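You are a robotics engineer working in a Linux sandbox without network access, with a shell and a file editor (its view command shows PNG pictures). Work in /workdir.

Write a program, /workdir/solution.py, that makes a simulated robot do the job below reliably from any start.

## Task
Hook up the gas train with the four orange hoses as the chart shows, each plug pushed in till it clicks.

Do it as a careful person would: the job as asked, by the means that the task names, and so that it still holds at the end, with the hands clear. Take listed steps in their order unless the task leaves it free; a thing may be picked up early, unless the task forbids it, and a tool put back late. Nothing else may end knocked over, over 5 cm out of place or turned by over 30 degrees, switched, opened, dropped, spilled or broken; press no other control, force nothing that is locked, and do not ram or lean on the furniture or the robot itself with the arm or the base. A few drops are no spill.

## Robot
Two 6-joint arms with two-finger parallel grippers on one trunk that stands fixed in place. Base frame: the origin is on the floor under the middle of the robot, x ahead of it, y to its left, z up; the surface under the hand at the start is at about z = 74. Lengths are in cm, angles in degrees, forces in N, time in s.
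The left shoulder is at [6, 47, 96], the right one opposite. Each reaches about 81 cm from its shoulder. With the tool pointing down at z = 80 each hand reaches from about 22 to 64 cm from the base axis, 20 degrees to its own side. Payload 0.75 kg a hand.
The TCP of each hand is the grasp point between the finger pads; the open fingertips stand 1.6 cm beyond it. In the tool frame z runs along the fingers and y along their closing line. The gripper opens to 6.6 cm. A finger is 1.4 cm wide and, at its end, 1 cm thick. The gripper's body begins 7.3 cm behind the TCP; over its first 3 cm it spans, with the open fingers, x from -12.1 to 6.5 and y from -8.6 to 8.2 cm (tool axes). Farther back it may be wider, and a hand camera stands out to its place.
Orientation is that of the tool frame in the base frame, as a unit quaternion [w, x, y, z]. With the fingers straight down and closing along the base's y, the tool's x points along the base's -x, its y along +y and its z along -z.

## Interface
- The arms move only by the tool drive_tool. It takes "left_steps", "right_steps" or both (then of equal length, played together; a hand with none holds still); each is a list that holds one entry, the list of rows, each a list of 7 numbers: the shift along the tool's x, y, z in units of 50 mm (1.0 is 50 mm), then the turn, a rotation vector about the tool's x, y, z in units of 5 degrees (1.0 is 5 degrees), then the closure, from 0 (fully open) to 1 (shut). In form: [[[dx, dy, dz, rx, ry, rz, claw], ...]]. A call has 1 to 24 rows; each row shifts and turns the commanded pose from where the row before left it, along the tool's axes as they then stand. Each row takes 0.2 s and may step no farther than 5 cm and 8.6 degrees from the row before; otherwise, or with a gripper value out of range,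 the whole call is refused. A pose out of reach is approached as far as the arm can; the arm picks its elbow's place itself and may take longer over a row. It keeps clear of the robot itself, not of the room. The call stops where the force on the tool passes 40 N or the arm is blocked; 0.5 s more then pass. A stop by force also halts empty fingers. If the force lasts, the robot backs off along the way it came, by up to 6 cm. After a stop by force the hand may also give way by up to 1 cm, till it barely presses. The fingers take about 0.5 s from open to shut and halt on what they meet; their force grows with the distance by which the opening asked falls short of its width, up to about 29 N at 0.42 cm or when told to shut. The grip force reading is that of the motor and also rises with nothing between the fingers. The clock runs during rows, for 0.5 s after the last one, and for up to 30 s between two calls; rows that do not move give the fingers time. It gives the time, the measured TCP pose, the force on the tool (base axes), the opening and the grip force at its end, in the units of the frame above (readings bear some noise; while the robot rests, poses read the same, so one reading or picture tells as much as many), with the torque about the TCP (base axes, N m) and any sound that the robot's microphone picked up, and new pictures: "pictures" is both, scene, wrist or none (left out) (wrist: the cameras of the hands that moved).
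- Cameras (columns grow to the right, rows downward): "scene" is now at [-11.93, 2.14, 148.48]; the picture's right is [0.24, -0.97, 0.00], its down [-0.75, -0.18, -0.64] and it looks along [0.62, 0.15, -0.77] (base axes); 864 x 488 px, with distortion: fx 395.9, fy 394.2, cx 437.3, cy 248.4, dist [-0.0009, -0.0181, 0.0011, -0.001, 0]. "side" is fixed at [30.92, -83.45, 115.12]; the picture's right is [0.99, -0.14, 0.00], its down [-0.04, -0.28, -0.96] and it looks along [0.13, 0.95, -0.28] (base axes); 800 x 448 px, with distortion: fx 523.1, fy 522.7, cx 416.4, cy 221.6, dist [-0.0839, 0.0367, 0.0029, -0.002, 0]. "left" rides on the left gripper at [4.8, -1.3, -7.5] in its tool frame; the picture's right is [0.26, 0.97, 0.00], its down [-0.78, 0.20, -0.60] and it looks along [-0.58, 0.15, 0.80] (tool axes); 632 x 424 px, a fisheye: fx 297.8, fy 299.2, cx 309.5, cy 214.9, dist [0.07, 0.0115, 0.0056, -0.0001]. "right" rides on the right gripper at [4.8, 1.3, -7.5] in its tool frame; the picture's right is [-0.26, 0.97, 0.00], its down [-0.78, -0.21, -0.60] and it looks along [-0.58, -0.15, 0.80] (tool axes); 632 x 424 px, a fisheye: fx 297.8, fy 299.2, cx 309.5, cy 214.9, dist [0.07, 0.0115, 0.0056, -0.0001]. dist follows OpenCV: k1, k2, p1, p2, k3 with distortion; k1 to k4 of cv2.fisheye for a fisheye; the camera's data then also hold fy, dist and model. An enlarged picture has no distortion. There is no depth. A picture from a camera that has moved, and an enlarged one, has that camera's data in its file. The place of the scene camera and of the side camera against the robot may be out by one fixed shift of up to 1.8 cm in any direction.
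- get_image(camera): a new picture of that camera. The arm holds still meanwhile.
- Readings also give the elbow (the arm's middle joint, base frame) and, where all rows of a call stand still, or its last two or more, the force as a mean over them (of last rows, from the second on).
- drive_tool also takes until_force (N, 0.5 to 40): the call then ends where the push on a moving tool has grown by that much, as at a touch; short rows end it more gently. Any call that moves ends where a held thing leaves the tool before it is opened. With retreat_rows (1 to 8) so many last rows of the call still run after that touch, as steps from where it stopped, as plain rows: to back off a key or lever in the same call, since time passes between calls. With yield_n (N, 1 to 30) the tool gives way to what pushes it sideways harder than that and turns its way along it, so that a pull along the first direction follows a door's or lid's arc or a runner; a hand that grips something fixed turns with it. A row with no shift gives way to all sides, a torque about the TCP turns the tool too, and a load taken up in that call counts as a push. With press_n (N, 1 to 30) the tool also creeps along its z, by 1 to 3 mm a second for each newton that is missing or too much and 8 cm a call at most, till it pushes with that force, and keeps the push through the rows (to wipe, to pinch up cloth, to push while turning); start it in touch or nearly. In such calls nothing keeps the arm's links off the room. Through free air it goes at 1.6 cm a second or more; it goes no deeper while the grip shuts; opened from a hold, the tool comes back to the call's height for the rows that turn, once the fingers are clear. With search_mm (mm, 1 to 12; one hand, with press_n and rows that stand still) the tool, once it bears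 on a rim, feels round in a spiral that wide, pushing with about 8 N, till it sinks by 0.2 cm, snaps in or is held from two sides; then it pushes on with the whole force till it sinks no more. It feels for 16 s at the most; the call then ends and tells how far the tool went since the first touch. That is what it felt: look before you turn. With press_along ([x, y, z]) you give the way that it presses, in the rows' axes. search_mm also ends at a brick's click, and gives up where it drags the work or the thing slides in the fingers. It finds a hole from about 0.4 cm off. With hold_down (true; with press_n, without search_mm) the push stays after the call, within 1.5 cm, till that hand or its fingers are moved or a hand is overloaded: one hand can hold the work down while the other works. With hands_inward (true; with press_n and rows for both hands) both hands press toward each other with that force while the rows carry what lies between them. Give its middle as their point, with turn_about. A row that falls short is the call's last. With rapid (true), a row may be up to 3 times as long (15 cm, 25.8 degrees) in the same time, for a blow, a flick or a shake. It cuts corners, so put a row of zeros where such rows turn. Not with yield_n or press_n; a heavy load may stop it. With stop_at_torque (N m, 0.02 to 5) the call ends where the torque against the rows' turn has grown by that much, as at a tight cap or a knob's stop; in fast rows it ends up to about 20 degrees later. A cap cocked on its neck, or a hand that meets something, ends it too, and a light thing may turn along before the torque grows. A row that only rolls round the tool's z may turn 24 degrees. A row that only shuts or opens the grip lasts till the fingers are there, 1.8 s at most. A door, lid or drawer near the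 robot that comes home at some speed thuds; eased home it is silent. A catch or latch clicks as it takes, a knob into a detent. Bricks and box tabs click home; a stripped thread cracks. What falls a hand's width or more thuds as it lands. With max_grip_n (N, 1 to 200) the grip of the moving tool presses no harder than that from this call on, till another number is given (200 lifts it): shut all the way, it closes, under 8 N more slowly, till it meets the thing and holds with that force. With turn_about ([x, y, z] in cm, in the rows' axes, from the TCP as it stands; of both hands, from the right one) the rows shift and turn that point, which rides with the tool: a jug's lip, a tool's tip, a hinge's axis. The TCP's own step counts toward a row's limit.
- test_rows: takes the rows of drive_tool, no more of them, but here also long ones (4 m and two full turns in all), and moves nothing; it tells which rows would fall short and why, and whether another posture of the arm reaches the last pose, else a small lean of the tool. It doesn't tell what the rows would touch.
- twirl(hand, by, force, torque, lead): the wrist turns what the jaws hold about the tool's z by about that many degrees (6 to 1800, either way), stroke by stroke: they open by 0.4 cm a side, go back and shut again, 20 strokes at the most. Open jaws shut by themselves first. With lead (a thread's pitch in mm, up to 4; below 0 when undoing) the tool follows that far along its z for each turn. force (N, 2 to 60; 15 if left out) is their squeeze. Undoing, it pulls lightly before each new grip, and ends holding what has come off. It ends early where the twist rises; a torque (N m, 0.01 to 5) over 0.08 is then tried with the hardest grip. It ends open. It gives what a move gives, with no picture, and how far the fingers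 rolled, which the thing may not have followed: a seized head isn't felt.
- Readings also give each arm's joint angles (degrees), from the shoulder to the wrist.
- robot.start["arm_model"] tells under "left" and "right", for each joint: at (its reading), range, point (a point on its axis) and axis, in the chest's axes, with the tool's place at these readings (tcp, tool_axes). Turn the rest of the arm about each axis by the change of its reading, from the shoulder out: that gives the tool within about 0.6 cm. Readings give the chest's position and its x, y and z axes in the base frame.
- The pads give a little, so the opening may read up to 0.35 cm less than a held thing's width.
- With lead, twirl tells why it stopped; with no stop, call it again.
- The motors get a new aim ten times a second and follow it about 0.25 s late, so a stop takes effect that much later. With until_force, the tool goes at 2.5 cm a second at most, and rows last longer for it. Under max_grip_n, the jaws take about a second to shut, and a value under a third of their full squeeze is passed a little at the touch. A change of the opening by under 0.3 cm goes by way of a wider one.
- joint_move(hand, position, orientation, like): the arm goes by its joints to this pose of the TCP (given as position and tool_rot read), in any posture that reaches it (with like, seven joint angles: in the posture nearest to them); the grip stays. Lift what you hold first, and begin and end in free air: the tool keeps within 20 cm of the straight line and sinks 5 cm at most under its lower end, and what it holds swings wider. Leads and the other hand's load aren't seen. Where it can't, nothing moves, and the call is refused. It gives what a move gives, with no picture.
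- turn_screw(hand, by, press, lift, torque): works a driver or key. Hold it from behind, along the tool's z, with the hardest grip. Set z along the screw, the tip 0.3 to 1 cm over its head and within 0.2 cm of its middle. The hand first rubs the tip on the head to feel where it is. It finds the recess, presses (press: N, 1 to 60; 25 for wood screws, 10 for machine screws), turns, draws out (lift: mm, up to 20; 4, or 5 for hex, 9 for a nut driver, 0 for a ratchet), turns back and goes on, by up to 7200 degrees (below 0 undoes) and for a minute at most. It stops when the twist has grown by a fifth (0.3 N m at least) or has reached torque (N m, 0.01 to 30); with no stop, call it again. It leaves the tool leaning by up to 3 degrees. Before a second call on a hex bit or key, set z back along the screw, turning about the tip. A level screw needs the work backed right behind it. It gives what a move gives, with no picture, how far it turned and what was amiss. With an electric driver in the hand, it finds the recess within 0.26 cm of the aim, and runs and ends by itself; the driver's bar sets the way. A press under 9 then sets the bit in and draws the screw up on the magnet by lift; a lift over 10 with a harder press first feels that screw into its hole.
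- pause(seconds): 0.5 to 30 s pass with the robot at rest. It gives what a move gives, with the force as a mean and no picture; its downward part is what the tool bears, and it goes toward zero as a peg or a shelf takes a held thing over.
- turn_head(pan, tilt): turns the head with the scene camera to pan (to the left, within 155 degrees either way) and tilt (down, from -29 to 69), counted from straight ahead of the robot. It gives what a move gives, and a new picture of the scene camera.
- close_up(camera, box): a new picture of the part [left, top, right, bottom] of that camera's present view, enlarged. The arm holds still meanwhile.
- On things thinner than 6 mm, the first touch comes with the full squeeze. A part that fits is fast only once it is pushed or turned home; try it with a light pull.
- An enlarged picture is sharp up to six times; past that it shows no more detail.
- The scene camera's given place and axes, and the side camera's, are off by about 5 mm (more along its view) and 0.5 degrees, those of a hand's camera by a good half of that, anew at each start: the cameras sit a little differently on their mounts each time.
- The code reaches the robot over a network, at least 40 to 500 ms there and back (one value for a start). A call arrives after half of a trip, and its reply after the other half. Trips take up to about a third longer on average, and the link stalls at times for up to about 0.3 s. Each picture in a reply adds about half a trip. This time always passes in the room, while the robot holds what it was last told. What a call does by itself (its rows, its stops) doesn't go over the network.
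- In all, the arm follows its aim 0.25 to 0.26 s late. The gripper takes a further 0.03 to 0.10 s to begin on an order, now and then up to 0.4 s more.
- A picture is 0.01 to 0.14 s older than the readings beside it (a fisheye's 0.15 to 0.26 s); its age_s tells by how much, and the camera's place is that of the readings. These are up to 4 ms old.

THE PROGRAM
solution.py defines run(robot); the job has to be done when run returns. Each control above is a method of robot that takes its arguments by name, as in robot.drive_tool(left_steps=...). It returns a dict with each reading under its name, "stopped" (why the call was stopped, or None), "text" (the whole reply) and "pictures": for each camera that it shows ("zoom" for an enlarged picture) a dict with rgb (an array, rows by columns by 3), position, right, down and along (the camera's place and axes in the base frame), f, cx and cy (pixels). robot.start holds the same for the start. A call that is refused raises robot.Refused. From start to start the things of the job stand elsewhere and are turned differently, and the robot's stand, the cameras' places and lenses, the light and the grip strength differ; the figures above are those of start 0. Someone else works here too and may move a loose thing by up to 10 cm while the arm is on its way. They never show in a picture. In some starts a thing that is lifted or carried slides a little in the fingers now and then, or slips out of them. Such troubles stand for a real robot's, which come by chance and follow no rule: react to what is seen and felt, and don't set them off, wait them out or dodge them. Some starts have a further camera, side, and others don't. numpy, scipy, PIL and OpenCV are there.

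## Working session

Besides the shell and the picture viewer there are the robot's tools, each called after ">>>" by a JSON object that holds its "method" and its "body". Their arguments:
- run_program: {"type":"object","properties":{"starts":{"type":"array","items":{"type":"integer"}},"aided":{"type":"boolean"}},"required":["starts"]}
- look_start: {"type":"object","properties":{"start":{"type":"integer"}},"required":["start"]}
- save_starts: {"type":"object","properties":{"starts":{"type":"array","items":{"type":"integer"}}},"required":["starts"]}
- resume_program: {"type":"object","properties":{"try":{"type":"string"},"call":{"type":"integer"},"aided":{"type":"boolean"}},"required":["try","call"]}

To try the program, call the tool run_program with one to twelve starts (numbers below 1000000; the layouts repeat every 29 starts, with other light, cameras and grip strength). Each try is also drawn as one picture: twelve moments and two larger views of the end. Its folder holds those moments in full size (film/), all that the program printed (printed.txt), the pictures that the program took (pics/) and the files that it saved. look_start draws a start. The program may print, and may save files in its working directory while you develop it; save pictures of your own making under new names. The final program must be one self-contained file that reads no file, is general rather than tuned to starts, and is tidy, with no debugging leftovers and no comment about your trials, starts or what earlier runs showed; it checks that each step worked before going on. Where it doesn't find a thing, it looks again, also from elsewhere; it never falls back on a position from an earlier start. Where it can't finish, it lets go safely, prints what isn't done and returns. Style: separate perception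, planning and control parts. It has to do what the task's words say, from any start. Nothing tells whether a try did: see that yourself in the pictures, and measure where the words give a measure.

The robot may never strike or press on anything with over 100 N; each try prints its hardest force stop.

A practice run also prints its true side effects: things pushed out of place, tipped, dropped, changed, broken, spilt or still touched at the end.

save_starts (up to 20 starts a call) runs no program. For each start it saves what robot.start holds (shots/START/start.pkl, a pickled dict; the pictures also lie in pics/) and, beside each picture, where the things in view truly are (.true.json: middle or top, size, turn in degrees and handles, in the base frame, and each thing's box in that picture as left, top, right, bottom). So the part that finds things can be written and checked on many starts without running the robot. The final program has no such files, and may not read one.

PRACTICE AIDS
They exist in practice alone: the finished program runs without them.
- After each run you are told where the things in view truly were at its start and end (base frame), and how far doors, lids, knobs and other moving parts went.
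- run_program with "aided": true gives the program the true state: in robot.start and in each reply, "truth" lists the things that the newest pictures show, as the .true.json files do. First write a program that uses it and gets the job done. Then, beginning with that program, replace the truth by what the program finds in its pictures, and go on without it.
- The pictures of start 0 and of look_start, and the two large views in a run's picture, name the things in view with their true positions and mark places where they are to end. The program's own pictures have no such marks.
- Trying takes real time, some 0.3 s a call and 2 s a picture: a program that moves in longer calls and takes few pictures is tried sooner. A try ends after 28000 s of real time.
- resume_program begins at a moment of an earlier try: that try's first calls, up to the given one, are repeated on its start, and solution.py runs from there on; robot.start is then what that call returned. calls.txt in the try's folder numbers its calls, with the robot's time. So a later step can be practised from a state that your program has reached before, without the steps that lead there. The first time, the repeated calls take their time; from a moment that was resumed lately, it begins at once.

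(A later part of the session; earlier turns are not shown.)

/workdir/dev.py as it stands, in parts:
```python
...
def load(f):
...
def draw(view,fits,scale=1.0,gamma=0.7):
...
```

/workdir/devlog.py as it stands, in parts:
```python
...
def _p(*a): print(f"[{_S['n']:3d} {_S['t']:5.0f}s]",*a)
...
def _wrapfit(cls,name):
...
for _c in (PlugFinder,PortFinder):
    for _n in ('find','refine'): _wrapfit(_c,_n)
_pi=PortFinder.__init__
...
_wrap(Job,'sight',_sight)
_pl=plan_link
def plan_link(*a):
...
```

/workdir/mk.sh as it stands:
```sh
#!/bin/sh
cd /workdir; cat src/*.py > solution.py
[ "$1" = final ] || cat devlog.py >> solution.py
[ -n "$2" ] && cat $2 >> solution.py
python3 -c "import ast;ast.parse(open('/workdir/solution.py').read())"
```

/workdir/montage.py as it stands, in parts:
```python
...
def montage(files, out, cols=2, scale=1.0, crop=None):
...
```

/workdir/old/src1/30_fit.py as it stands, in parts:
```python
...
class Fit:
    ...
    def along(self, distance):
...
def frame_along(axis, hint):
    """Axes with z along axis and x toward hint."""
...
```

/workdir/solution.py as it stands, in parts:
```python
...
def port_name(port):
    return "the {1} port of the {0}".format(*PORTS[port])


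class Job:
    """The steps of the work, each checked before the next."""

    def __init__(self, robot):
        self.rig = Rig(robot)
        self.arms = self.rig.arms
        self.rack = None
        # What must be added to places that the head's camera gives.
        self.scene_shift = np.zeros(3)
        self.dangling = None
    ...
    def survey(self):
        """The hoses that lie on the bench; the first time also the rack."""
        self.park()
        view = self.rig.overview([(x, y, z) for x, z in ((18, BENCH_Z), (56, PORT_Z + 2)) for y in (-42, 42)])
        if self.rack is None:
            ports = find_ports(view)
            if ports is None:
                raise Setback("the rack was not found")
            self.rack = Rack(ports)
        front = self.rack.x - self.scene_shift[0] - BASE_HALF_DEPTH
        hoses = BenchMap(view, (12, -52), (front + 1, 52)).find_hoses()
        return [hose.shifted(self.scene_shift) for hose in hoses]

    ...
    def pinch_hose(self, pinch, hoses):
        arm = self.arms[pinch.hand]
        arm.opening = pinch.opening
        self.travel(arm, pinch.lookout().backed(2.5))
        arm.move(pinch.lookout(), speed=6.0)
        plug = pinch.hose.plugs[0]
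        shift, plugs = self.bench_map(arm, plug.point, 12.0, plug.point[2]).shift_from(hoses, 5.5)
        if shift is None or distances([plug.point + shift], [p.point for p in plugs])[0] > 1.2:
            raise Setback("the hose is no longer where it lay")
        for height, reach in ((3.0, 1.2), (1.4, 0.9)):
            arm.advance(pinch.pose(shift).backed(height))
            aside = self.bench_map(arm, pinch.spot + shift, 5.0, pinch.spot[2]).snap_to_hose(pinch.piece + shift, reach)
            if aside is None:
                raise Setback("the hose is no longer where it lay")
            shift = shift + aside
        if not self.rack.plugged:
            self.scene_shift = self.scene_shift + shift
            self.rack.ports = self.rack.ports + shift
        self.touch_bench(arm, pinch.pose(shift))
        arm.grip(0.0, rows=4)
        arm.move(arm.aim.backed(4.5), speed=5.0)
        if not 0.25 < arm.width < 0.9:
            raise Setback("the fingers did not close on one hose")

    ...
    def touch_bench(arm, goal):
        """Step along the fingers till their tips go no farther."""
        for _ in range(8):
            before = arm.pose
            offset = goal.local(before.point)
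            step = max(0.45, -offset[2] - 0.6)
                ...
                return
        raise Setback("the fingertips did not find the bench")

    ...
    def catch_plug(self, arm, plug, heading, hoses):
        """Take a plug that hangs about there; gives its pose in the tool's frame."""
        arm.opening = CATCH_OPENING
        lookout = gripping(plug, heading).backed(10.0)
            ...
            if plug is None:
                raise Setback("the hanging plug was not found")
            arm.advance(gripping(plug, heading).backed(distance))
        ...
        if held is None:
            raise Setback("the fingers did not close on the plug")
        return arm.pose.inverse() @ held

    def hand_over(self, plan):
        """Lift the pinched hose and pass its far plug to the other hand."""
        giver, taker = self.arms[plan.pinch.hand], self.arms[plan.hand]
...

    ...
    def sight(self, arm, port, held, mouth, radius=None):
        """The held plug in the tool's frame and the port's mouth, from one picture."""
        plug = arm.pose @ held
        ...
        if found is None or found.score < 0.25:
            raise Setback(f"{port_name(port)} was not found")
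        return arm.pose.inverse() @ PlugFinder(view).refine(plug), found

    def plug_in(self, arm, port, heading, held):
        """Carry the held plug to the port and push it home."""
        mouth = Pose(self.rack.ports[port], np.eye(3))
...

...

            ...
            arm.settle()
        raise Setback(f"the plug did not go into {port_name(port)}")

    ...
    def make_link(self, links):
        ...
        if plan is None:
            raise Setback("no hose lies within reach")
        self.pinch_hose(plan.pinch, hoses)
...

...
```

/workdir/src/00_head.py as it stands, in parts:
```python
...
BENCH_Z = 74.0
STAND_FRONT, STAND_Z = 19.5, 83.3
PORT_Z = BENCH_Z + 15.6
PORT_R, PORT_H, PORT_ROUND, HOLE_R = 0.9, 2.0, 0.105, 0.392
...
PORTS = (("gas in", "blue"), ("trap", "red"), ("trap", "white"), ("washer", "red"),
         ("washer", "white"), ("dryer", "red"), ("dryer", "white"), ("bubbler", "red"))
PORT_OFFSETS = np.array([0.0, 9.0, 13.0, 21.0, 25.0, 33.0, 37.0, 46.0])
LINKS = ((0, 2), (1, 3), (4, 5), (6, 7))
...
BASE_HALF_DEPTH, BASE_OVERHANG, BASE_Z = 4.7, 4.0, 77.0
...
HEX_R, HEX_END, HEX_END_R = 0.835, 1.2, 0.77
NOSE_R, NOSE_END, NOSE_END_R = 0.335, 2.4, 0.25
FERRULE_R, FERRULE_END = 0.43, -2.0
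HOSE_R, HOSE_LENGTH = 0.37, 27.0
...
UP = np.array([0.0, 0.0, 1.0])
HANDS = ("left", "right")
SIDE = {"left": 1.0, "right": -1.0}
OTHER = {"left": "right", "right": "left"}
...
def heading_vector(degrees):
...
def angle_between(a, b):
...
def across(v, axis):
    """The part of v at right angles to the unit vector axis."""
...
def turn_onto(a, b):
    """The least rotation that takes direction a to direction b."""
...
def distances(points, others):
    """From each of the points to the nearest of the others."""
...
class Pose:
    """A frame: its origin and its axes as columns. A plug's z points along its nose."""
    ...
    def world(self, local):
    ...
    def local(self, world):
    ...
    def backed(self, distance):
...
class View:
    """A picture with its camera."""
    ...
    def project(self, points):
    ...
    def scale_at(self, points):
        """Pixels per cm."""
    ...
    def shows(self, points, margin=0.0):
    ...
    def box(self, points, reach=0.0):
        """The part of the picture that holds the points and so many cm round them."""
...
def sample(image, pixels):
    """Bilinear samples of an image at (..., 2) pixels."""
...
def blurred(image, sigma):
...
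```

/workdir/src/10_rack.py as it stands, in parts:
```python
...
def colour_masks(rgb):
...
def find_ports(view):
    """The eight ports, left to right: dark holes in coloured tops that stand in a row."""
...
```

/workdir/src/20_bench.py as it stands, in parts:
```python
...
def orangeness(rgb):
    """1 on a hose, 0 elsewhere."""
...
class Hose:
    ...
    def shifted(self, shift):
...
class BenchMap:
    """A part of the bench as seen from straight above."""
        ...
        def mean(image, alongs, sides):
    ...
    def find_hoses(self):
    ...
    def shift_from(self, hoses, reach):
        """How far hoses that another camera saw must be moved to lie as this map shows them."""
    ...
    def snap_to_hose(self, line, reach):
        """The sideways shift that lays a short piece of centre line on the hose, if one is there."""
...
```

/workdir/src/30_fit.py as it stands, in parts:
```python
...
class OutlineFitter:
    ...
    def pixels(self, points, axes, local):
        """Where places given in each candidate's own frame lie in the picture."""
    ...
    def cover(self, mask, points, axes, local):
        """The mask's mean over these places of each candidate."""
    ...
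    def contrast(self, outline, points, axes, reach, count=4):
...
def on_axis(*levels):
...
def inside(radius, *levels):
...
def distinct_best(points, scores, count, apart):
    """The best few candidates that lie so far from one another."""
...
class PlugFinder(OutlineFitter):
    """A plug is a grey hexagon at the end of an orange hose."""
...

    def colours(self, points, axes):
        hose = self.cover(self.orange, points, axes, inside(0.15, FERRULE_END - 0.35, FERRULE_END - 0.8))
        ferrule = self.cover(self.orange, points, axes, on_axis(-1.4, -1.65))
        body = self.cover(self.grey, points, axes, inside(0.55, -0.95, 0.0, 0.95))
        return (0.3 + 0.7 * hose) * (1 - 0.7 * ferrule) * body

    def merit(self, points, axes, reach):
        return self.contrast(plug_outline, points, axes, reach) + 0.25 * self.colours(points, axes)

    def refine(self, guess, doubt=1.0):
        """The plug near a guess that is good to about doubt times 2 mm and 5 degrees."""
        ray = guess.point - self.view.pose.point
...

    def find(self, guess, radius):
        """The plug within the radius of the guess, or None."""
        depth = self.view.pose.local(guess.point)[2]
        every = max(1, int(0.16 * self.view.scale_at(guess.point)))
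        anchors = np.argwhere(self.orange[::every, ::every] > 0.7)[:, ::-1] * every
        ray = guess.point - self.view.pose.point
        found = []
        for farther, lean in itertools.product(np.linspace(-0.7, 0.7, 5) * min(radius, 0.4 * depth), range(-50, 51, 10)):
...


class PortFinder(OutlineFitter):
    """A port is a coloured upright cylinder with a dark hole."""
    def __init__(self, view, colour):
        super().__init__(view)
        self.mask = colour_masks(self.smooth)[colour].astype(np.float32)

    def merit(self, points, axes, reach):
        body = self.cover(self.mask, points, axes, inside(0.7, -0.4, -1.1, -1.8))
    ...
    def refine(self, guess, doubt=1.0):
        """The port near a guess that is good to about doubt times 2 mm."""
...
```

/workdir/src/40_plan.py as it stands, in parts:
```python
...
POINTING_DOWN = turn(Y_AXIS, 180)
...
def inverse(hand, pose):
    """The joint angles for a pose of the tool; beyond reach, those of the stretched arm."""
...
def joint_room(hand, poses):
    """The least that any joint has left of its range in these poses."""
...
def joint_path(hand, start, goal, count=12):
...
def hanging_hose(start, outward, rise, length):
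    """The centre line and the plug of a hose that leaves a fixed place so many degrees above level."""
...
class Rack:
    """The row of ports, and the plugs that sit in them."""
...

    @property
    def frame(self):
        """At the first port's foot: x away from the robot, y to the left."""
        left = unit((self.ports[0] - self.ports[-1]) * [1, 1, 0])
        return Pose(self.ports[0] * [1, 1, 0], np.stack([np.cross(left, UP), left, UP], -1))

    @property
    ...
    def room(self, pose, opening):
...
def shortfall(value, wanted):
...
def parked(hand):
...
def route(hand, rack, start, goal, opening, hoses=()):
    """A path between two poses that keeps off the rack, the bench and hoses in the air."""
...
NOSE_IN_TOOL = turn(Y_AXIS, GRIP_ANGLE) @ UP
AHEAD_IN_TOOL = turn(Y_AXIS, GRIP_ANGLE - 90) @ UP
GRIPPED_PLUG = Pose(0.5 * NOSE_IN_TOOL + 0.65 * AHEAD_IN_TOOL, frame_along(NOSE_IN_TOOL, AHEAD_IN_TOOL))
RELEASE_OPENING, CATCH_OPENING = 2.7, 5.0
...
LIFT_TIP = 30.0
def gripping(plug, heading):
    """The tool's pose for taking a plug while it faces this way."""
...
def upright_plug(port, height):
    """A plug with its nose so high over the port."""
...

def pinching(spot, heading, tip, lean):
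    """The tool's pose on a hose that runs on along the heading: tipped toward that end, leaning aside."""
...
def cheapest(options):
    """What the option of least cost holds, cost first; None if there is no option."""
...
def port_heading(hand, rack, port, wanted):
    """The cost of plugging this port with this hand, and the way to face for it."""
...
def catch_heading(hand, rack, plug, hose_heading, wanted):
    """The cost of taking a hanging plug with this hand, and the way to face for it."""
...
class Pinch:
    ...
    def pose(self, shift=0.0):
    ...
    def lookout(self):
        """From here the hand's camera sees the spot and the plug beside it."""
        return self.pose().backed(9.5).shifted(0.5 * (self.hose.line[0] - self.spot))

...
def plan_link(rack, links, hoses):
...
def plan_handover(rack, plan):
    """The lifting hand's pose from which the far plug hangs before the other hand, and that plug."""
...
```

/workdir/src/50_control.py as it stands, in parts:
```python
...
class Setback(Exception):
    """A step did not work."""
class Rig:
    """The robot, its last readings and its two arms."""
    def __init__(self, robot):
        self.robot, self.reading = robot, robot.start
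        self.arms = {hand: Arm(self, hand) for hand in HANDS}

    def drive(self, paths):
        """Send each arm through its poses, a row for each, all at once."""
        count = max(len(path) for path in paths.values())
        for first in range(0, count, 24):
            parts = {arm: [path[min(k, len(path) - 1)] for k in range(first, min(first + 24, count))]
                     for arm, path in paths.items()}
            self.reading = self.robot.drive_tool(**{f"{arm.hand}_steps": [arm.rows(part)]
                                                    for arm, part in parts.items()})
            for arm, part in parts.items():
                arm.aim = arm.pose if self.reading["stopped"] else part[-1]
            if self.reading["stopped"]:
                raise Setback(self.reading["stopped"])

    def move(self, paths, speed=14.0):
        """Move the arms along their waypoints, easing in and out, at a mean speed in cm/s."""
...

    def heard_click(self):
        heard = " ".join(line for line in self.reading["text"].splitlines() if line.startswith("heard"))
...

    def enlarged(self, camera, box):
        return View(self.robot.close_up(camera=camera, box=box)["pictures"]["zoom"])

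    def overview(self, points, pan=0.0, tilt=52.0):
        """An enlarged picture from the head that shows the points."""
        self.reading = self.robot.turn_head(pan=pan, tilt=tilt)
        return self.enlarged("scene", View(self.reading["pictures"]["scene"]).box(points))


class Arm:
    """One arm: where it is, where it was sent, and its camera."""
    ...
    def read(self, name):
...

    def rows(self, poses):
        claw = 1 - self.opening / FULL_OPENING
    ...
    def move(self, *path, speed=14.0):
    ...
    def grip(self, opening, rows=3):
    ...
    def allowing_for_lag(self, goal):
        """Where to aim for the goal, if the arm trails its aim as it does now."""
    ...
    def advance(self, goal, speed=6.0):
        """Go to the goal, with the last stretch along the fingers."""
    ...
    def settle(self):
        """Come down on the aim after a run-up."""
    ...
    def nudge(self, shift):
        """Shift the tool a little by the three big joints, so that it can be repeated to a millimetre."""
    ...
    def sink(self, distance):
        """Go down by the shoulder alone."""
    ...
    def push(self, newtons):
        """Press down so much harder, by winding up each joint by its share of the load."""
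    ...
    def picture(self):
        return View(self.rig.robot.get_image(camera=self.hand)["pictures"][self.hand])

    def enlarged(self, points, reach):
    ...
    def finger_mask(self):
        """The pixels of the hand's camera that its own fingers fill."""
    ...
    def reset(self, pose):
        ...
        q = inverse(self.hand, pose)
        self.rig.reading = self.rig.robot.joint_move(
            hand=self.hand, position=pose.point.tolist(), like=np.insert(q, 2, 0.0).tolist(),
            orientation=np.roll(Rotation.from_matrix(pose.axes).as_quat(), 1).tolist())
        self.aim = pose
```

```bash
cd /workdir; cp -r src old/src2; python3 - <<'E'
import re
def sub(f,a,b):
    s=open(f).read(); assert s.count(a)==1,(f,a,s.count(a)); open(f,'w').write(s.replace(a,b))
f='src/40_plan.py'
sub(f,"GRIPPED_PLUG = Pose(0.5 * NOSE_IN_TOOL","GRIPPED_PLUG = Pose(0.65 * NOSE_IN_TOOL")
sub(f,'''        """From here the hand's camera sees the spot and the plug beside it."""
        return self.pose().backed(9.5).shifted(0.5 * (self.hose.line[0] - self.spot))''','''        """From here the hand's camera sees the plug beside the spot."""
        return self.pose(self.hose.plugs[0].along(-0.5) - self.spot).backed(10.5)''')
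s=open(f).read()
s+='''

def dangling(rack, port, arch):
    """The centre line and the free plug of a hose that sits in a port and arches this way."""
    return hanging_hose(rack.ports[port] + (HEX_END - FERRULE_END) * UP, arch, 90, HOSE_LENGTH)


def plan_second_plug(rack, port, plug, arch):
    """The hand that takes a dangling plug to its port, and the ways it faces at the plug and the port."""
    options = []
    for hand in HANDS:
        plugging = port_heading(hand, rack, port, 0.0)
        catching = plugging and catch_heading(hand, rack, plug, arch + 180, plugging[1])
        if catching:
            options.append((plugging[0] + catching[0], hand, catching[1], plugging[1]))
    best = cheapest(options)
    return best and best[1:]


def hose_way_down(hand, rack):
    """The path on which a hand lays the hose that it pinches along the middle of the bench."""
    x, side = max(rack.x - 16.0, STAND_FRONT + 10.0), SIDE[hand]
    return [pinching(np.array([x, y * side, z]), -90 * side, tip, 0.0)
            for y, z, tip in ((2.0, 97.0, LIFT_TIP), (5.0, 86.0, LIFT_TIP), (12.0, BENCH_Z + 2.0, 15.0))]


def plug_way_down(hand, rack):
    """The same for a hose that the hand holds by a plug."""
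    x, side = rack.x - 10.0, SIDE[hand]
    return [gripping(Pose([x, y * side, z], POINTING_DOWN), 20 * side)
            for y, z in ((4.0, 94.0), (6.0, 86.0), (14.0, BENCH_Z + 4.5))]
'''
open(f,'w').write(s)

f='src/50_control.py'
sub(f,'''        self.robot, self.reading = robot, robot.start
        self.arms = {hand: Arm(self, hand) for hand in HANDS}
''','''        self.robot, self.reading = robot, robot.start
        self.arms = {hand: Arm(self, hand) for hand in HANDS}
        self.clicks = 0

    def call(self, control, **arguments):
        """Use one of the robot's controls, and listen for a plug's click."""
        try:
            reply = getattr(self.robot, control)(**arguments)
        except self.robot.Refused as refusal:
            raise Setback(f"the robot refused: {refusal}") from None
        heard = " ".join(line for line in reply["text"].splitlines() if line.startswith("heard"))
        self.clicks += "snap" in heard or "click" in heard
        if "left_position" in reply:
            self.reading = reply
        return reply
''')
sub(f,'''            self.reading = self.robot.drive_tool(**{f"{arm.hand}_steps": [arm.rows(part)]
                                                    for arm, part in parts.items()})
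''','''            self.call("drive_tool", **{f"{arm.hand}_steps": [arm.rows(part)] for arm, part in parts.items()})
''')
s=open(f).read()
a=s.index('    def heard_click'); b=s.index('class Arm')
s=s[:a]+'''    def enlarged(self, camera, box):
        return View(self.call("close_up", camera=camera, box=box)["pictures"]["zoom"])

    def overview(self, points, pan=0.0, tilt=52.0):
        """An enlarged picture from the head that shows the points."""
        whole = View(self.call("turn_head", pan=pan, tilt=tilt)["pictures"]["scene"])
        return self.enlarged("scene", whole.box(points))


'''+s[b:]
open(f,'w').write(s)
sub(f,'''return View(self.rig.robot.get_image(camera=self.hand)["pictures"][self.hand])''','''return View(self.rig.call("get_image", camera=self.hand)["pictures"][self.hand])''')
sub(f,'''        self.rig.reading = self.rig.robot.joint_move(
            hand=self.hand, position=pose.point.tolist(), like=np.insert(q, 2, 0.0).tolist(),
            orientation=np.roll(Rotation.from_matrix(pose.axes).as_quat(), 1).tolist())''','''        self.rig.call("joint_move", hand=self.hand, position=pose.point.tolist(), like=np.insert(q, 2, 0.0).tolist(),
                      orientation=np.roll(Rotation.from_matrix(pose.axes).as_quat(), 1).tolist())''')
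sub(f,'''    def rows(self, poses):''','''    @property
    def support(self):
        """The upward force on the tool."""
        return self.read("wrist_force")[2]

    def rows(self, poses):''')

f='src/10_rack.py'
s=open(f).read()
open(f,'w').write(s)
E
cat > src/60_job.py <<'E'
# ----------------------------------------------------------------------------
# The job
# ----------------------------------------------------------------------------
def port_name(port):
    return "the {1} port of the {0}".format(*PORTS[port])


class Job:
    """The steps of the work, each checked before the next."""

    SETBACKS_ALLOWED = 6
    HOVER = 0.5
    # Where the nose is tried, ahead of the hole and to its left as the hand's camera sees them.
    TRIES = ((0.12, 0.0), (0.34, 0.0), (-0.1, 0.0), (0.12, 0.15), (0.12, -0.15), (0.56, 0.0), (-0.32, 0.0))

    def __init__(self, robot):
        self.rig = Rig(robot)
        self.arms = self.rig.arms
        self.rack = None
        # What must be added to the places that the head's camera gives, and what each arm adds to a port's.
        self.scene_shift = np.zeros(3)
        self.port_shifts = {hand: np.zeros(3) for hand in HANDS}
        # The way that the hose arches from a link's first port, if that is known.
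        self.arch = None
        # For a hand that holds something: the path on which it can put it down.
        self.ways_down = {}

    # Moving and looking round --------------------------------------------------
    def travel(self, arm, goal, speed=14.0, hoses=()):
        arm.move(*route(arm.hand, self.rack, arm.aim, goal, arm.opening, hoses), speed=speed)

    def park(self, hands=HANDS, hoses=()):
        paths = {}
        for hand in hands:
            arm = self.arms[hand]
            if np.linalg.norm(arm.aim.point - parked(hand).point) > 0.5:
                paths[arm] = (route(hand, self.rack, arm.aim, parked(hand), arm.opening, hoses) if self.rack
                              else joint_path(hand, arm.aim, parked(hand)))
        if paths:
            self.rig.move(paths)

    def overview(self):
        self.park()
        return self.rig.overview([(x, y, z) for x, z in ((18, BENCH_Z), (56, PORT_Z + 2)) for y in (-42, 42)])

    def survey(self):
        """The hoses that lie on the bench; the first time also the rack."""
        view = self.overview()
        if self.rack is None:
            ports = find_ports(view)
            if ports is None:
                raise Setback("the rack was not found")
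            self.rack = Rack(ports)
        front = self.rack.x - self.scene_shift[0] - BASE_HALF_DEPTH
        hoses = BenchMap(view, (12, -52), (front + 1, 52)).find_hoses()
        return [hose.shifted(self.scene_shift) for hose in hoses]

    # Taking a hose from the bench ---------------------------------------------
    @staticmethod
    def bench_map(arm, centre, reach):
        return BenchMap(arm.picture(), centre - reach, centre + reach, centre[2], arm.finger_mask())

    def pinch_hose(self, pinch, hoses):
        arm = self.arms[pinch.hand]
        arm.opening = pinch.opening
        self.travel(arm, pinch.lookout().backed(2.5))
        arm.move(pinch.lookout(), speed=6.0)
        plug = pinch.hose.plugs[0]
        shift, plugs = self.bench_map(arm, plug.point, 12.0).shift_from(hoses, 5.5)
        if shift is None or distances([plug.point + shift], [p.point for p in plugs])[0] > 1.2:
            raise Setback("the hose is no longer where it lay")
        for height, reach in ((3.0, 1.2), (1.4, 0.9)):
            arm.advance(pinch.pose(shift).backed(height))
            aside = self.bench_map(arm, pinch.spot + shift, 5.0).snap_to_hose(pinch.piece + shift, reach)
            if aside is None:
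                raise Setback("the hose is no longer where it lay")
            shift = shift + aside
        if not self.scene_shift.any():
            self.scene_shift = shift * [1, 0, 0]
            self.rack.ports = self.rack.ports + self.scene_shift
        self.touch_bench(arm, pinch.pose(shift))
        arm.grip(0.0, rows=4)
        arm.move(arm.aim.backed(4.5), speed=5.0)
        if not 0.25 < arm.width < 0.9:
            raise Setback("the fingers did not close on one hose")
        self.ways_down[arm.hand] = hose_way_down(arm.hand, self.rack)

    @staticmethod
    def touch_bench(arm, goal):
        """Step along the fingers till their tips go no farther."""
        for _ in range(8):
            offset = goal.local(arm.pose.point)
            step = max(0.45, -offset[2] - 0.6)
            arm.move(arm.aim.shifted(goal.axes @ [*np.clip(-offset[:2], -0.4, 0.4), step]), speed=3.0)
            if goal.local(arm.pose.point)[2] - offset[2] < 0.35 * step and offset[2] > -1.0:
                return
        raise Setback("the fingertips did not find the bench")

    # Taking a hanging plug ---------------------------------------------------
    @staticmethod
    def look_for_plug(arm, guess, radius):
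        view = arm.enlarged([guess.along(NOSE_END), guess.along(FERRULE_END - 1.0)], radius)
        plug = PlugFinder(view).find(guess, radius)
        if plug is None or plug.point[2] < BENCH_Z + 2.0:
            raise Setback("the hanging plug was not found")
        return plug

    def catch_plug(self, arm, plug, heading, hoses):
        """Take a plug that hangs about there; gives its pose in the tool's frame."""
        arm.opening = CATCH_OPENING
        lookout = gripping(plug, heading).backed(10.0)
        self.travel(arm, lookout.backed(2.0), hoses=hoses)
        arm.move(lookout, speed=6.0)
        for distance, radius in ((4.0, 7.0), (0.0, 2.5)):
            plug = self.look_for_plug(arm, plug, radius)
            arm.advance(gripping(plug, heading).backed(distance))
        for _ in range(3):
            plug = self.look_for_plug(arm, plug, 1.5)
            if np.all(np.abs(GRIPPED_PLUG.local(arm.pose.local(plug.point))) < [0.4, 0.8, 0.35]):
                break
            arm.advance(gripping(plug, heading))
        arm.grip(0.0, rows=5)
        if not 1.1 < arm.width < 1.85:
            raise Setback("the fingers did not close on the plug")
        return arm.pose.inverse() @ self.look_for_plug(arm, arm.pose @ GRIPPED_PLUG, 1.5)

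    def hand_over(self, plan):
        """Lift the pinched hose and pass its far plug to the other hand."""
        giver, taker = self.arms[plan.pinch.hand], self.arms[plan.hand]
        lifted, line, plug = plan_handover(self.rack, plan)
        x, y, _ = giver.aim.point
        clear = pinching(np.array([min(x, self.rack.x - 13), y, 86.0]), plan.pinch.heading, max(plan.pinch.tip, 15), 0.0)
        giver.move(clear, *joint_path(giver.hand, clear, lifted), speed=8.0)
        held = self.catch_plug(taker, plug, plan.heading, line)
        raised = gripping(Pose([*plug.point[:2], PORT_Z + 6.0], POINTING_DOWN), plan.heading)
        line, plug = hanging_hose((raised @ GRIPPED_PLUG).along(FERRULE_END), plan.arch, 90, HOSE_LENGTH)
        lowered = pinching(line[int(len(line) * plan.pinch.long_end / HOSE_LENGTH)], plan.arch + 180, LIFT_TIP, 0.0)
        self.rig.move({taker: [raised], giver: [lowered]}, 6.0)
        self.ways_down = {taker.hand: plug_way_down(taker.hand, self.rack)}
        giver.grip(3.5)
        giver.move(giver.aim.backed(7.0), *joint_path(giver.hand, giver.aim.backed(7.0), parked(giver.hand)))
        return held

    # Plugging in -------------------------------------------------------------
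    def sight(self, arm, port, held, mouth, radius=0.0):
        """The held plug in the tool's frame and the port's mouth, from one picture."""
        plug = arm.pose @ held
        view = arm.enlarged([plug.along(FERRULE_END - 0.3), mouth.along(-PORT_H)], 1.1 + 0.7 * radius)
        found = PortFinder(view, PORTS[port][1]).locate(mouth, radius)
        if found is None:
            raise Setback(f"{port_name(port)} was not found")
        plug = PlugFinder(view).locate(plug)
        if plug is None:
            raise Setback("the plug is not seen between the fingers")
        return arm.pose.inverse() @ plug, found

    def line_up(self, arm, port, heading, held, mouth, offset):
        """Bring the nose to this offset over the hole; gives the plug, the mouth and the nose's height."""
        aside = offset[0] * heading_vector(heading) + offset[1] * heading_vector(heading + 90)
        sightings = []
        for _ in range(8):
            held, mouth = self.sight(arm, port, held, mouth)
            if angle_between(arm.pose.axes @ held.axis, -mouth.axis) > 6.0:
                arm.move(arm.allowing_for_lag(over_port(held, mouth, heading, 1.2)), speed=4.0)
                arm.settle()
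                continue
            newest = np.array([held.along(NOSE_END), mouth.along(self.HOVER)])
            sightings = [s for s in sightings[-2:] if np.abs(s - newest).max() < 0.25] + [newest]
            nose, goal = np.mean(sightings, 0)
            miss = goal + across(aside, mouth.axis) - arm.pose.world(nose)
            if np.linalg.norm(across(miss, mouth.axis)) < 0.1 and abs(miss @ mouth.axis) < 0.3:
                return held, mouth, self.HOVER - miss @ mouth.axis
            arm.nudge(miss)
        raise Setback(f"the plug could not be lined up with {port_name(port)}")

    def push_home(self, arm, height, probe=None):
        """Feel whether the nose enters, and if so push till the plug clicks."""
        hover, start, clicks = arm.aim, arm.pose, self.rig.clicks
        arm.sink(height + 0.4)
        arm.push(5.0)
        for count in range(12):
            arm.push(3.5)
            depth = start.point[2] - arm.pose.point[2] - height
            if self.rig.clicks > clicks and depth > 0.6:
                arm.move(hover.shifted(arm.pose.point - start.point), speed=3.0)
                return True
            if count == 0 and probe:
                probe(depth)
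            if depth < min(0.36 + 0.07 * count, 0.7) or arm.support > 26.0:
                break
        arm.move(hover.shifted(0.5 * UP), speed=3.0)
        arm.settle()
        return False

    def plug_in(self, arm, port, heading, held):
        """Carry the held plug to the port and push it home."""
        mouth = Pose(self.rack.ports[port] + self.port_shifts[arm.hand], np.eye(3))
        before = -heading_vector(heading)
        self.travel(arm, over_port(held, mouth, heading, 3.5).shifted(4.0 * before), speed=8.0)
        arm.move(arm.allowing_for_lag(over_port(held, mouth, heading, 2.5).shifted(3.5 * before)), speed=4.0)
        held, mouth = self.sight(arm, port, held, mouth, 4.5)
        arm.move(arm.allowing_for_lag(over_port(held, mouth, heading, 1.8).shifted(0.5 * before)), speed=4.0)
        held, mouth = self.sight(arm, port, held, mouth, 1.0)
        arm.move(arm.allowing_for_lag(over_port(held, mouth, heading, 0.8)), speed=4.0)
        arm.settle()
        self.port_shifts[arm.hand] = mouth.point - self.rack.ports[port]
        for offset in self.TRIES:
            held, mouth, height = self.line_up(arm, port, heading, held, mouth, offset)
            if self.push_home(arm, height, lambda depth: (print("PROBE", offset, depth), self.sight(arm, port, held, mouth))):
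                self.rack.plugged.add(port)
                self.ways_down.clear()
                arm.grip(RELEASE_OPENING)
                arm.move(arm.aim.backed(7.0))
                return
        raise Setback(f"the plug did not go into {port_name(port)}")

    # The links ---------------------------------------------------------------
    def begin_link(self, links):
        """Take a hose from the bench and plug one end in."""
        hoses = self.survey()
        plan = plan_link(self.rack, links, hoses)
        if plan is None:
            raise Setback("no hose lies within reach")
        self.pinch_hose(plan.pinch, hoses)
        held = self.hand_over(plan)
        self.plug_in(self.arms[plan.hand], plan.first, plan.heading, held)
        self.arch = plan.arch

    def finish_link(self, first, second):
        """Plug in the end that dangles from the first port."""
        arch, self.arch = self.arch, None
        if arch is None:
            view = self.overview()
            arch = find_arch(view, {a: dangling(self.rack, first, a)[0] - self.scene_shift for a in range(-180, 180, 4)})
        line, plug = dangling(self.rack, first, arch)
        plan = plan_second_plug(self.rack, second, plug, arch)
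        if plan is None:
            raise Setback("the dangling plug is out of reach")
        hand, at_plug, at_port = plan
        self.park([OTHER[hand]], line)
        arm = self.arms[hand]
        held = self.catch_plug(arm, plug, at_plug, line)
        self.ways_down[hand] = [arm.aim]
        self.plug_in(arm, second, at_port, held)

    def recover(self):
        """Put down what the hands hold, the empty hand going first, and bring both back."""
        for arm in sorted(self.arms.values(), key=lambda arm: arm.hand in self.ways_down):
            way = self.ways_down.pop(arm.hand, None)
            if way and arm.width > 0.25:
                arm.move(arm.aim.shifted(2.0 * UP), speed=4.0)
                self.travel(arm, way[0], speed=8.0)
                arm.move(*way, speed=6.0)
            if np.linalg.norm(arm.aim.point - parked(arm.hand).point) > 0.5:
                arm.grip(max(arm.opening, RELEASE_OPENING))
                arm.move(arm.aim.backed(7.0), speed=8.0)
                self.park([arm.hand])

    def open_links(self):
        return [link for link in LINKS if not (self.rack and self.rack.plugged >= set(link))]

    def next_step(self):
        for link in self.open_links():
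            for first, second in (link, link[::-1]):
                if self.rack and first in self.rack.plugged:
                    return self.finish_link(first, second)
        return self.begin_link(self.open_links())

    def work(self):
        setbacks, upset = 0, False
        while upset or (self.open_links() and setbacks <= self.SETBACKS_ALLOWED):
            try:
                if upset:
                    self.recover()
                else:
                    self.next_step()
                upset = False
            except Setback as setback:
                print("Setback:", setback)
                setbacks += 1
                upset = setbacks <= self.SETBACKS_ALLOWED + 4
        self.park()
        for first, second in self.open_links():
            print(f"Not done: {port_name(first)} is not joined to {port_name(second)}.")


def run(robot):
    Job(robot).work()
E
python3 - <<'E'
def sub(f,a,b):
    s=open(f).read(); assert s.count(a)==1,(f,a,s.count(a)); open(f,'w').write(s.replace(a,b))
f='/workdir/src/40_plan.py'
sub(f,'''def pinching(spot''','''def over_port(held, mouth, heading, height):
    """The tool's pose that stands the held plug on the port's axis, its nose so high over the mouth."""
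    axes = gripping(upright_plug(mouth.point, 0.0), heading).axes
    axes = turn_onto(axes @ held.axis, -mouth.axis) @ axes
    return Pose(mouth.along(height) - axes @ held.along(NOSE_END), axes)


def pinching(spot''')
f='/workdir/src/30_fit.py'
sub(f,'''    def find(self, guess, radius):
        """The plug within''','''    def locate(self, guess):
        """A plug that should be just there, but may have slid."""
        fit = self.refine(guess)
        return fit if fit.score > 0.45 else self.find(guess, 2.0)

    def find(self, guess, radius):
        """The plug within''')
sub(f,'''    def find(self, guess, radius):
        """The port within the radius of the guess, or None."""
        ray = guess.point - self.view.pose.point
        fine, coarse = np.arange(-radius, radius + 0.01, 0.2), np.linspace(-radius, radius, 7)
        points = guess.point + np.array(list(itertools.product(fine, fine, coarse))) @ frame_along(ray, UP).T
        axes = np.repeat(guess.axes[None], len(points), 0)
''','''    def locate(self, guess, radius):
        """The port at the guess, or within the radius of it if that is above 0."""
        fit = None if radius else self.refine(guess)
        return fit if fit and fit.score > 0.5 else self.find(guess, radius or 1.0)

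    def find(self, guess, radius):
        """The port within the radius of the guess, or None."""
        ray = guess.point - self.view.pose.point
        fine, coarse = np.arange(-radius, radius + 0.01, 0.2), np.linspace(-0.8, 0.8, 7) * radius
        points = guess.point + np.array(list(itertools.product(fine, fine, coarse))) @ frame_along(ray, UP).T
        axes = np.repeat(guess.axes[None], len(points), 0)
        coloured = self.cover(self.mask, points, axes, inside(0.5, -1.0)) > 0.6
        if not coloured.any():
            return None
        points, axes = points[coloured], axes[coloured]
''')
f='/workdir/src/20_bench.py'
s=open(f).read().rstrip('\n')+'''


def find_arch(view, lines):
    """Of the lines on which a hose may hang, given by name, the one that the picture shows."""
    apart = ndimage.distance_transform_edt(orangeness(blurred(view.rgb, 1.0)) < 0.5).astype(np.float32)
    return min(lines, key=lambda name: np.minimum(
        sample(apart, view.project(lines[name])) / view.scale_at(lines[name]), 3.0).mean())


'''
open(f,'w').write(s)
f='/workdir/devlog.py'
sub(f,"for _n in ('find','refine'): _wrapfit(_c,_n)","for _n in ('find','refine','locate'): _wrapfit(_c,_n)")
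sub(f,"_pl=plan_link","""_fa=find_arch
def find_arch(*a):
    r=_fa(*a); _p('ARCH',r); return r
_pl=plan_link""")
E
python3 - <<'E'
import sys; sys.path.insert(0,'/workdir')
from dev import *
R=pickle.load(open('/workdir/runs/023_start1/rec.pkl','rb'))[-1]
v=View(load('/workdir/runs/023_start1/pics/041_zoom')); t=time.time()
f=PortFinder(v,'white').locate(Pose(*R['guess']),4.5); print(f.point,f.axis,f.score,f.point-R['guess'][0],time.time()-t)
for x,h in ((52.5,'left'),(47.5,'right'),(42.5,'left')):
    rack=Rack(np.array([[x,20-o,PORT_Z] for o in PORT_OFFSETS]))
    for w in (hose_way_down(h,rack),plug_way_down(h,rack)):
        print(x,[round(joint_room(h,[p])) for p in w+[w[-1].backed(7)]],[round(rack.room(p,3),1) for p in w+[w[-1].backed(7)]])
E
cd /workdir; ./mk.sh dev
```

```text
[55.85 -2.3  87.94] [-0.1   0.25  0.96] 0.52660334 [ 2.67 -4.27 -1.66] 1.7022719383239746
52.5 [47, 30, 25, 34] [np.float64(11.0), np.float64(5.1), np.float64(4.8), np.float64(6.4)]
52.5 [28, 24, 25, 30] [np.float64(6.9), np.float64(6.1), np.float64(3.7), np.float64(3.8)]
47.5 [42, 25, 20, 29] [np.float64(10.2), np.float64(6.0), np.float64(4.2), np.float64(4.9)]
47.5 [31, 27, 27, 32] [np.float64(5.8), np.float64(5.3), np.float64(2.3), np.float64(0.7)]
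42.5 [40, 23, 18, 28] [np.float64(9.1), np.float64(4.3), np.float64(2.2), np.float64(3.7)]
42.5 [34, 29, 29, 33] [np.float64(6.9), np.float64(2.4), np.float64(0.3), np.float64(-2.6)]
```

```bash
cd /workdir; rm -f v/a.png; python3 - <<'E'
from dev import *
R=pickle.load(open('/workdir/runs/023_start1/rec.pkl','rb'))[-1]
v=View(load('/workdir/runs/023_start1/pics/041_zoom')); t=time.time()
F=PortFinder(v,'white'); f=F.locate(Pose(*R['guess']),4.5)
print(R['guess'][0])
g=F.find(Pose([51.3,-.3,89.9],np.eye(3)),1.0); print(g.point,g.axis,g.score)
im=draw(v,[(port_outline,f),(port_outline,g)],1.0)
montage([im,cv2.cvtColor((F.mask*255).astype(np.uint8),cv2.COLOR_GRAY2BGR)],'v/a.png',2,1.0,(0,0,632,260))
E
```

```text
[53.18  1.97 89.6 ]
[51.14 -0.34 90.45] [-0.01  0.    1.  ] 0.6033269
```

View /workdir/v/a.png

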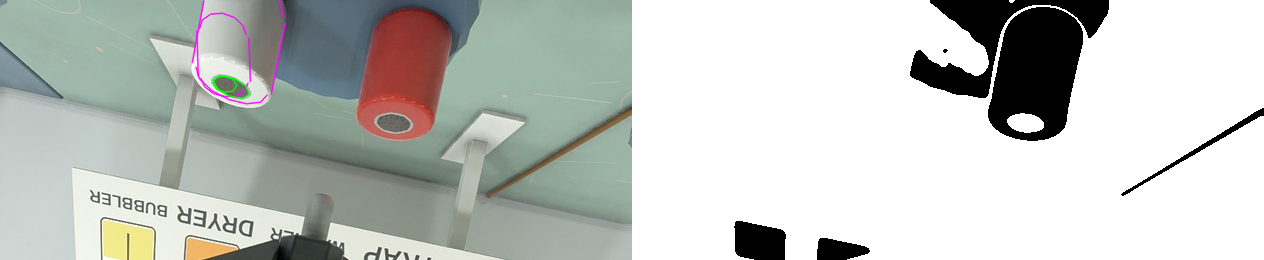

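```bash
cd /workdir; python3 - <<'E'
f='/workdir/src/30_fit.py'
s=open(f).read()
a=s.index('        """The port within the radius of the guess, or None."""')
s=s[:a]+'''        """The port within the radius of the guess and about as high, or None."""
        ray = guess.point - self.view.pose.point
        fine, coarse = (np.arange(-radius, radius + 0.01, step) for step in (0.15, 0.4))
        shifts = np.array(list(itertools.product(fine, fine, coarse))) @ frame_along(ray, UP).T
        points = guess.point + shifts[(np.abs(shifts[:, 2]) < 1.4) & (np.linalg.norm(shifts, axis=1) < 1.2 * radius)]
        axes = np.repeat(guess.axes[None], len(points), 0)
        best = np.argsort(-self.colours(points, axes))[:1500]
        points, axes = points[best], axes[best]
        scores = self.merit(points, axes, round(0.15 * self.view.scale_at(guess.point), 1))
        fits = [self.refine(Pose(points[k], guess.axes), 2.0) for k in distinct_best(points, scores, 4, 0.7)]
        best = max(fits, key=lambda fit: fit.score - 0.02 * shortfall(8.0, angle_between(fit.axis, UP)))
        return best if best.score > 0.35 else None


'''
s=s.replace('''    def merit(self, points, axes, reach):
        body = self.cover(self.mask, points, axes, inside(0.7, -0.4, -1.1, -1.8))
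        beyond = self.cover(self.mask, points, axes, on_axis(0.6, 0.9, -2.9, -3.2))
        return self.contrast(port_outline, points, axes, reach) + 0.4 * body - 0.15 * beyond
''','''    def colours(self, points, axes):
        top = sample(self.value, self.pixels(points, axes, inside(0.62, 0.0)[None]))
        hole = 1 - self.cover(self.value, points, axes, inside(0.15, 0.0)) / (np.sort(top, 1)[:, 1:4].mean(1) + 1)
        return self.cover(self.mask, points, axes, inside(0.7, -0.4, -1.1, -1.8)) * np.clip(hole / 0.4, 0, 1)

    def merit(self, points, axes, reach):
        return self.contrast(port_outline, points, axes, reach) + 0.25 * self.colours(points, axes)
''').replace('''        self.mask = colour_masks(self.smooth)[colour].astype(np.float32)
''','''        self.mask = colour_masks(self.smooth)[colour].astype(np.float32)
        self.value = self.smooth.max(-1)
''')
open(f,'w').write(s)
E
cat >> dev.py <<'E'
def records(d):
    """recorded fits of a try, each with its view"""
    R=pickle.load(open(d+'/rec.pkl','rb')); Z=[(f,json.load(open(f))) for f in sorted(glob.glob(d+'/pics/*_zoom.json'))]
    for r in R:
        m=[f for f,j in Z if np.allclose(j['position'],r['cam'],atol=.006) and np.allclose([j['cx'],j['cy']],r['centre'],atol=.06)]
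        r['file']=m[0] if m else None
    return R
E
cat > t_port.py <<'E'
from dev import *
rng=np.random.default_rng(1)
for d in sys.argv[1:]:
    for r in records(d):
        if r['cls']=='PortFinder' and r['file'] and (r['fn']=='find' or (r['fn']=='locate' and r['args'][0]>2)):
            v=View(load(r['file'])); F=PortFinder(v,r['colour']); ref=r['res'][0] if r['res'] else np.array([51.14,-.34,90.45])
            out=[]
            for k in range(5):
                t=time.time(); g=Pose(ref+rng.uniform(-1,1,3)*[3,3,.8],np.eye(3)); f=F.find(g,4.5)
                out.append('None' if f is None else '%.2f/%.2f'%(np.linalg.norm(f.point-ref),f.score))
            print(r['file'],r['colour'],out,'%.1fs'%(time.time()-t))
E
python3 t_port.py runs/023_start1 runs/023_start2 runs/023_start6
```

```text
runs/023_start1/pics/041_zoom.json white ['0.01/0.60', '0.01/0.60', '0.00/0.60', '0.01/0.60', '0.01/0.60'] 1.4s
runs/023_start2/pics/043_zoom.json white ['0.00/0.70', '0.00/0.70', '0.00/0.70', '0.00/0.70', '0.00/0.70'] 1.0s
runs/023_start2/pics/132_zoom.json blue ['0.01/0.52', '0.01/0.52', '0.00/0.52', '0.01/0.52', '0.01/0.52'] 0.9s
runs/023_start2/pics/203_zoom.json red ['0.01/0.59', '0.01/0.59', '0.01/0.59', '0.01/0.59', '0.01/0.59'] 1.1s
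runs/023_start6/pics/041_zoom.json red ['0.00/0.66', '0.00/0.66', '0.00/0.66', '0.00/0.66', '0.00/0.66'] 1.2s
runs/023_start6/pics/088_zoom.json red ['0.00/0.74', '0.00/0.74', '0.00/0.74', '0.00/0.74', '0.00/0.74'] 1.1s
```

```bash
cd /workdir; ./mk.sh dev
```

```text
(no output)
```

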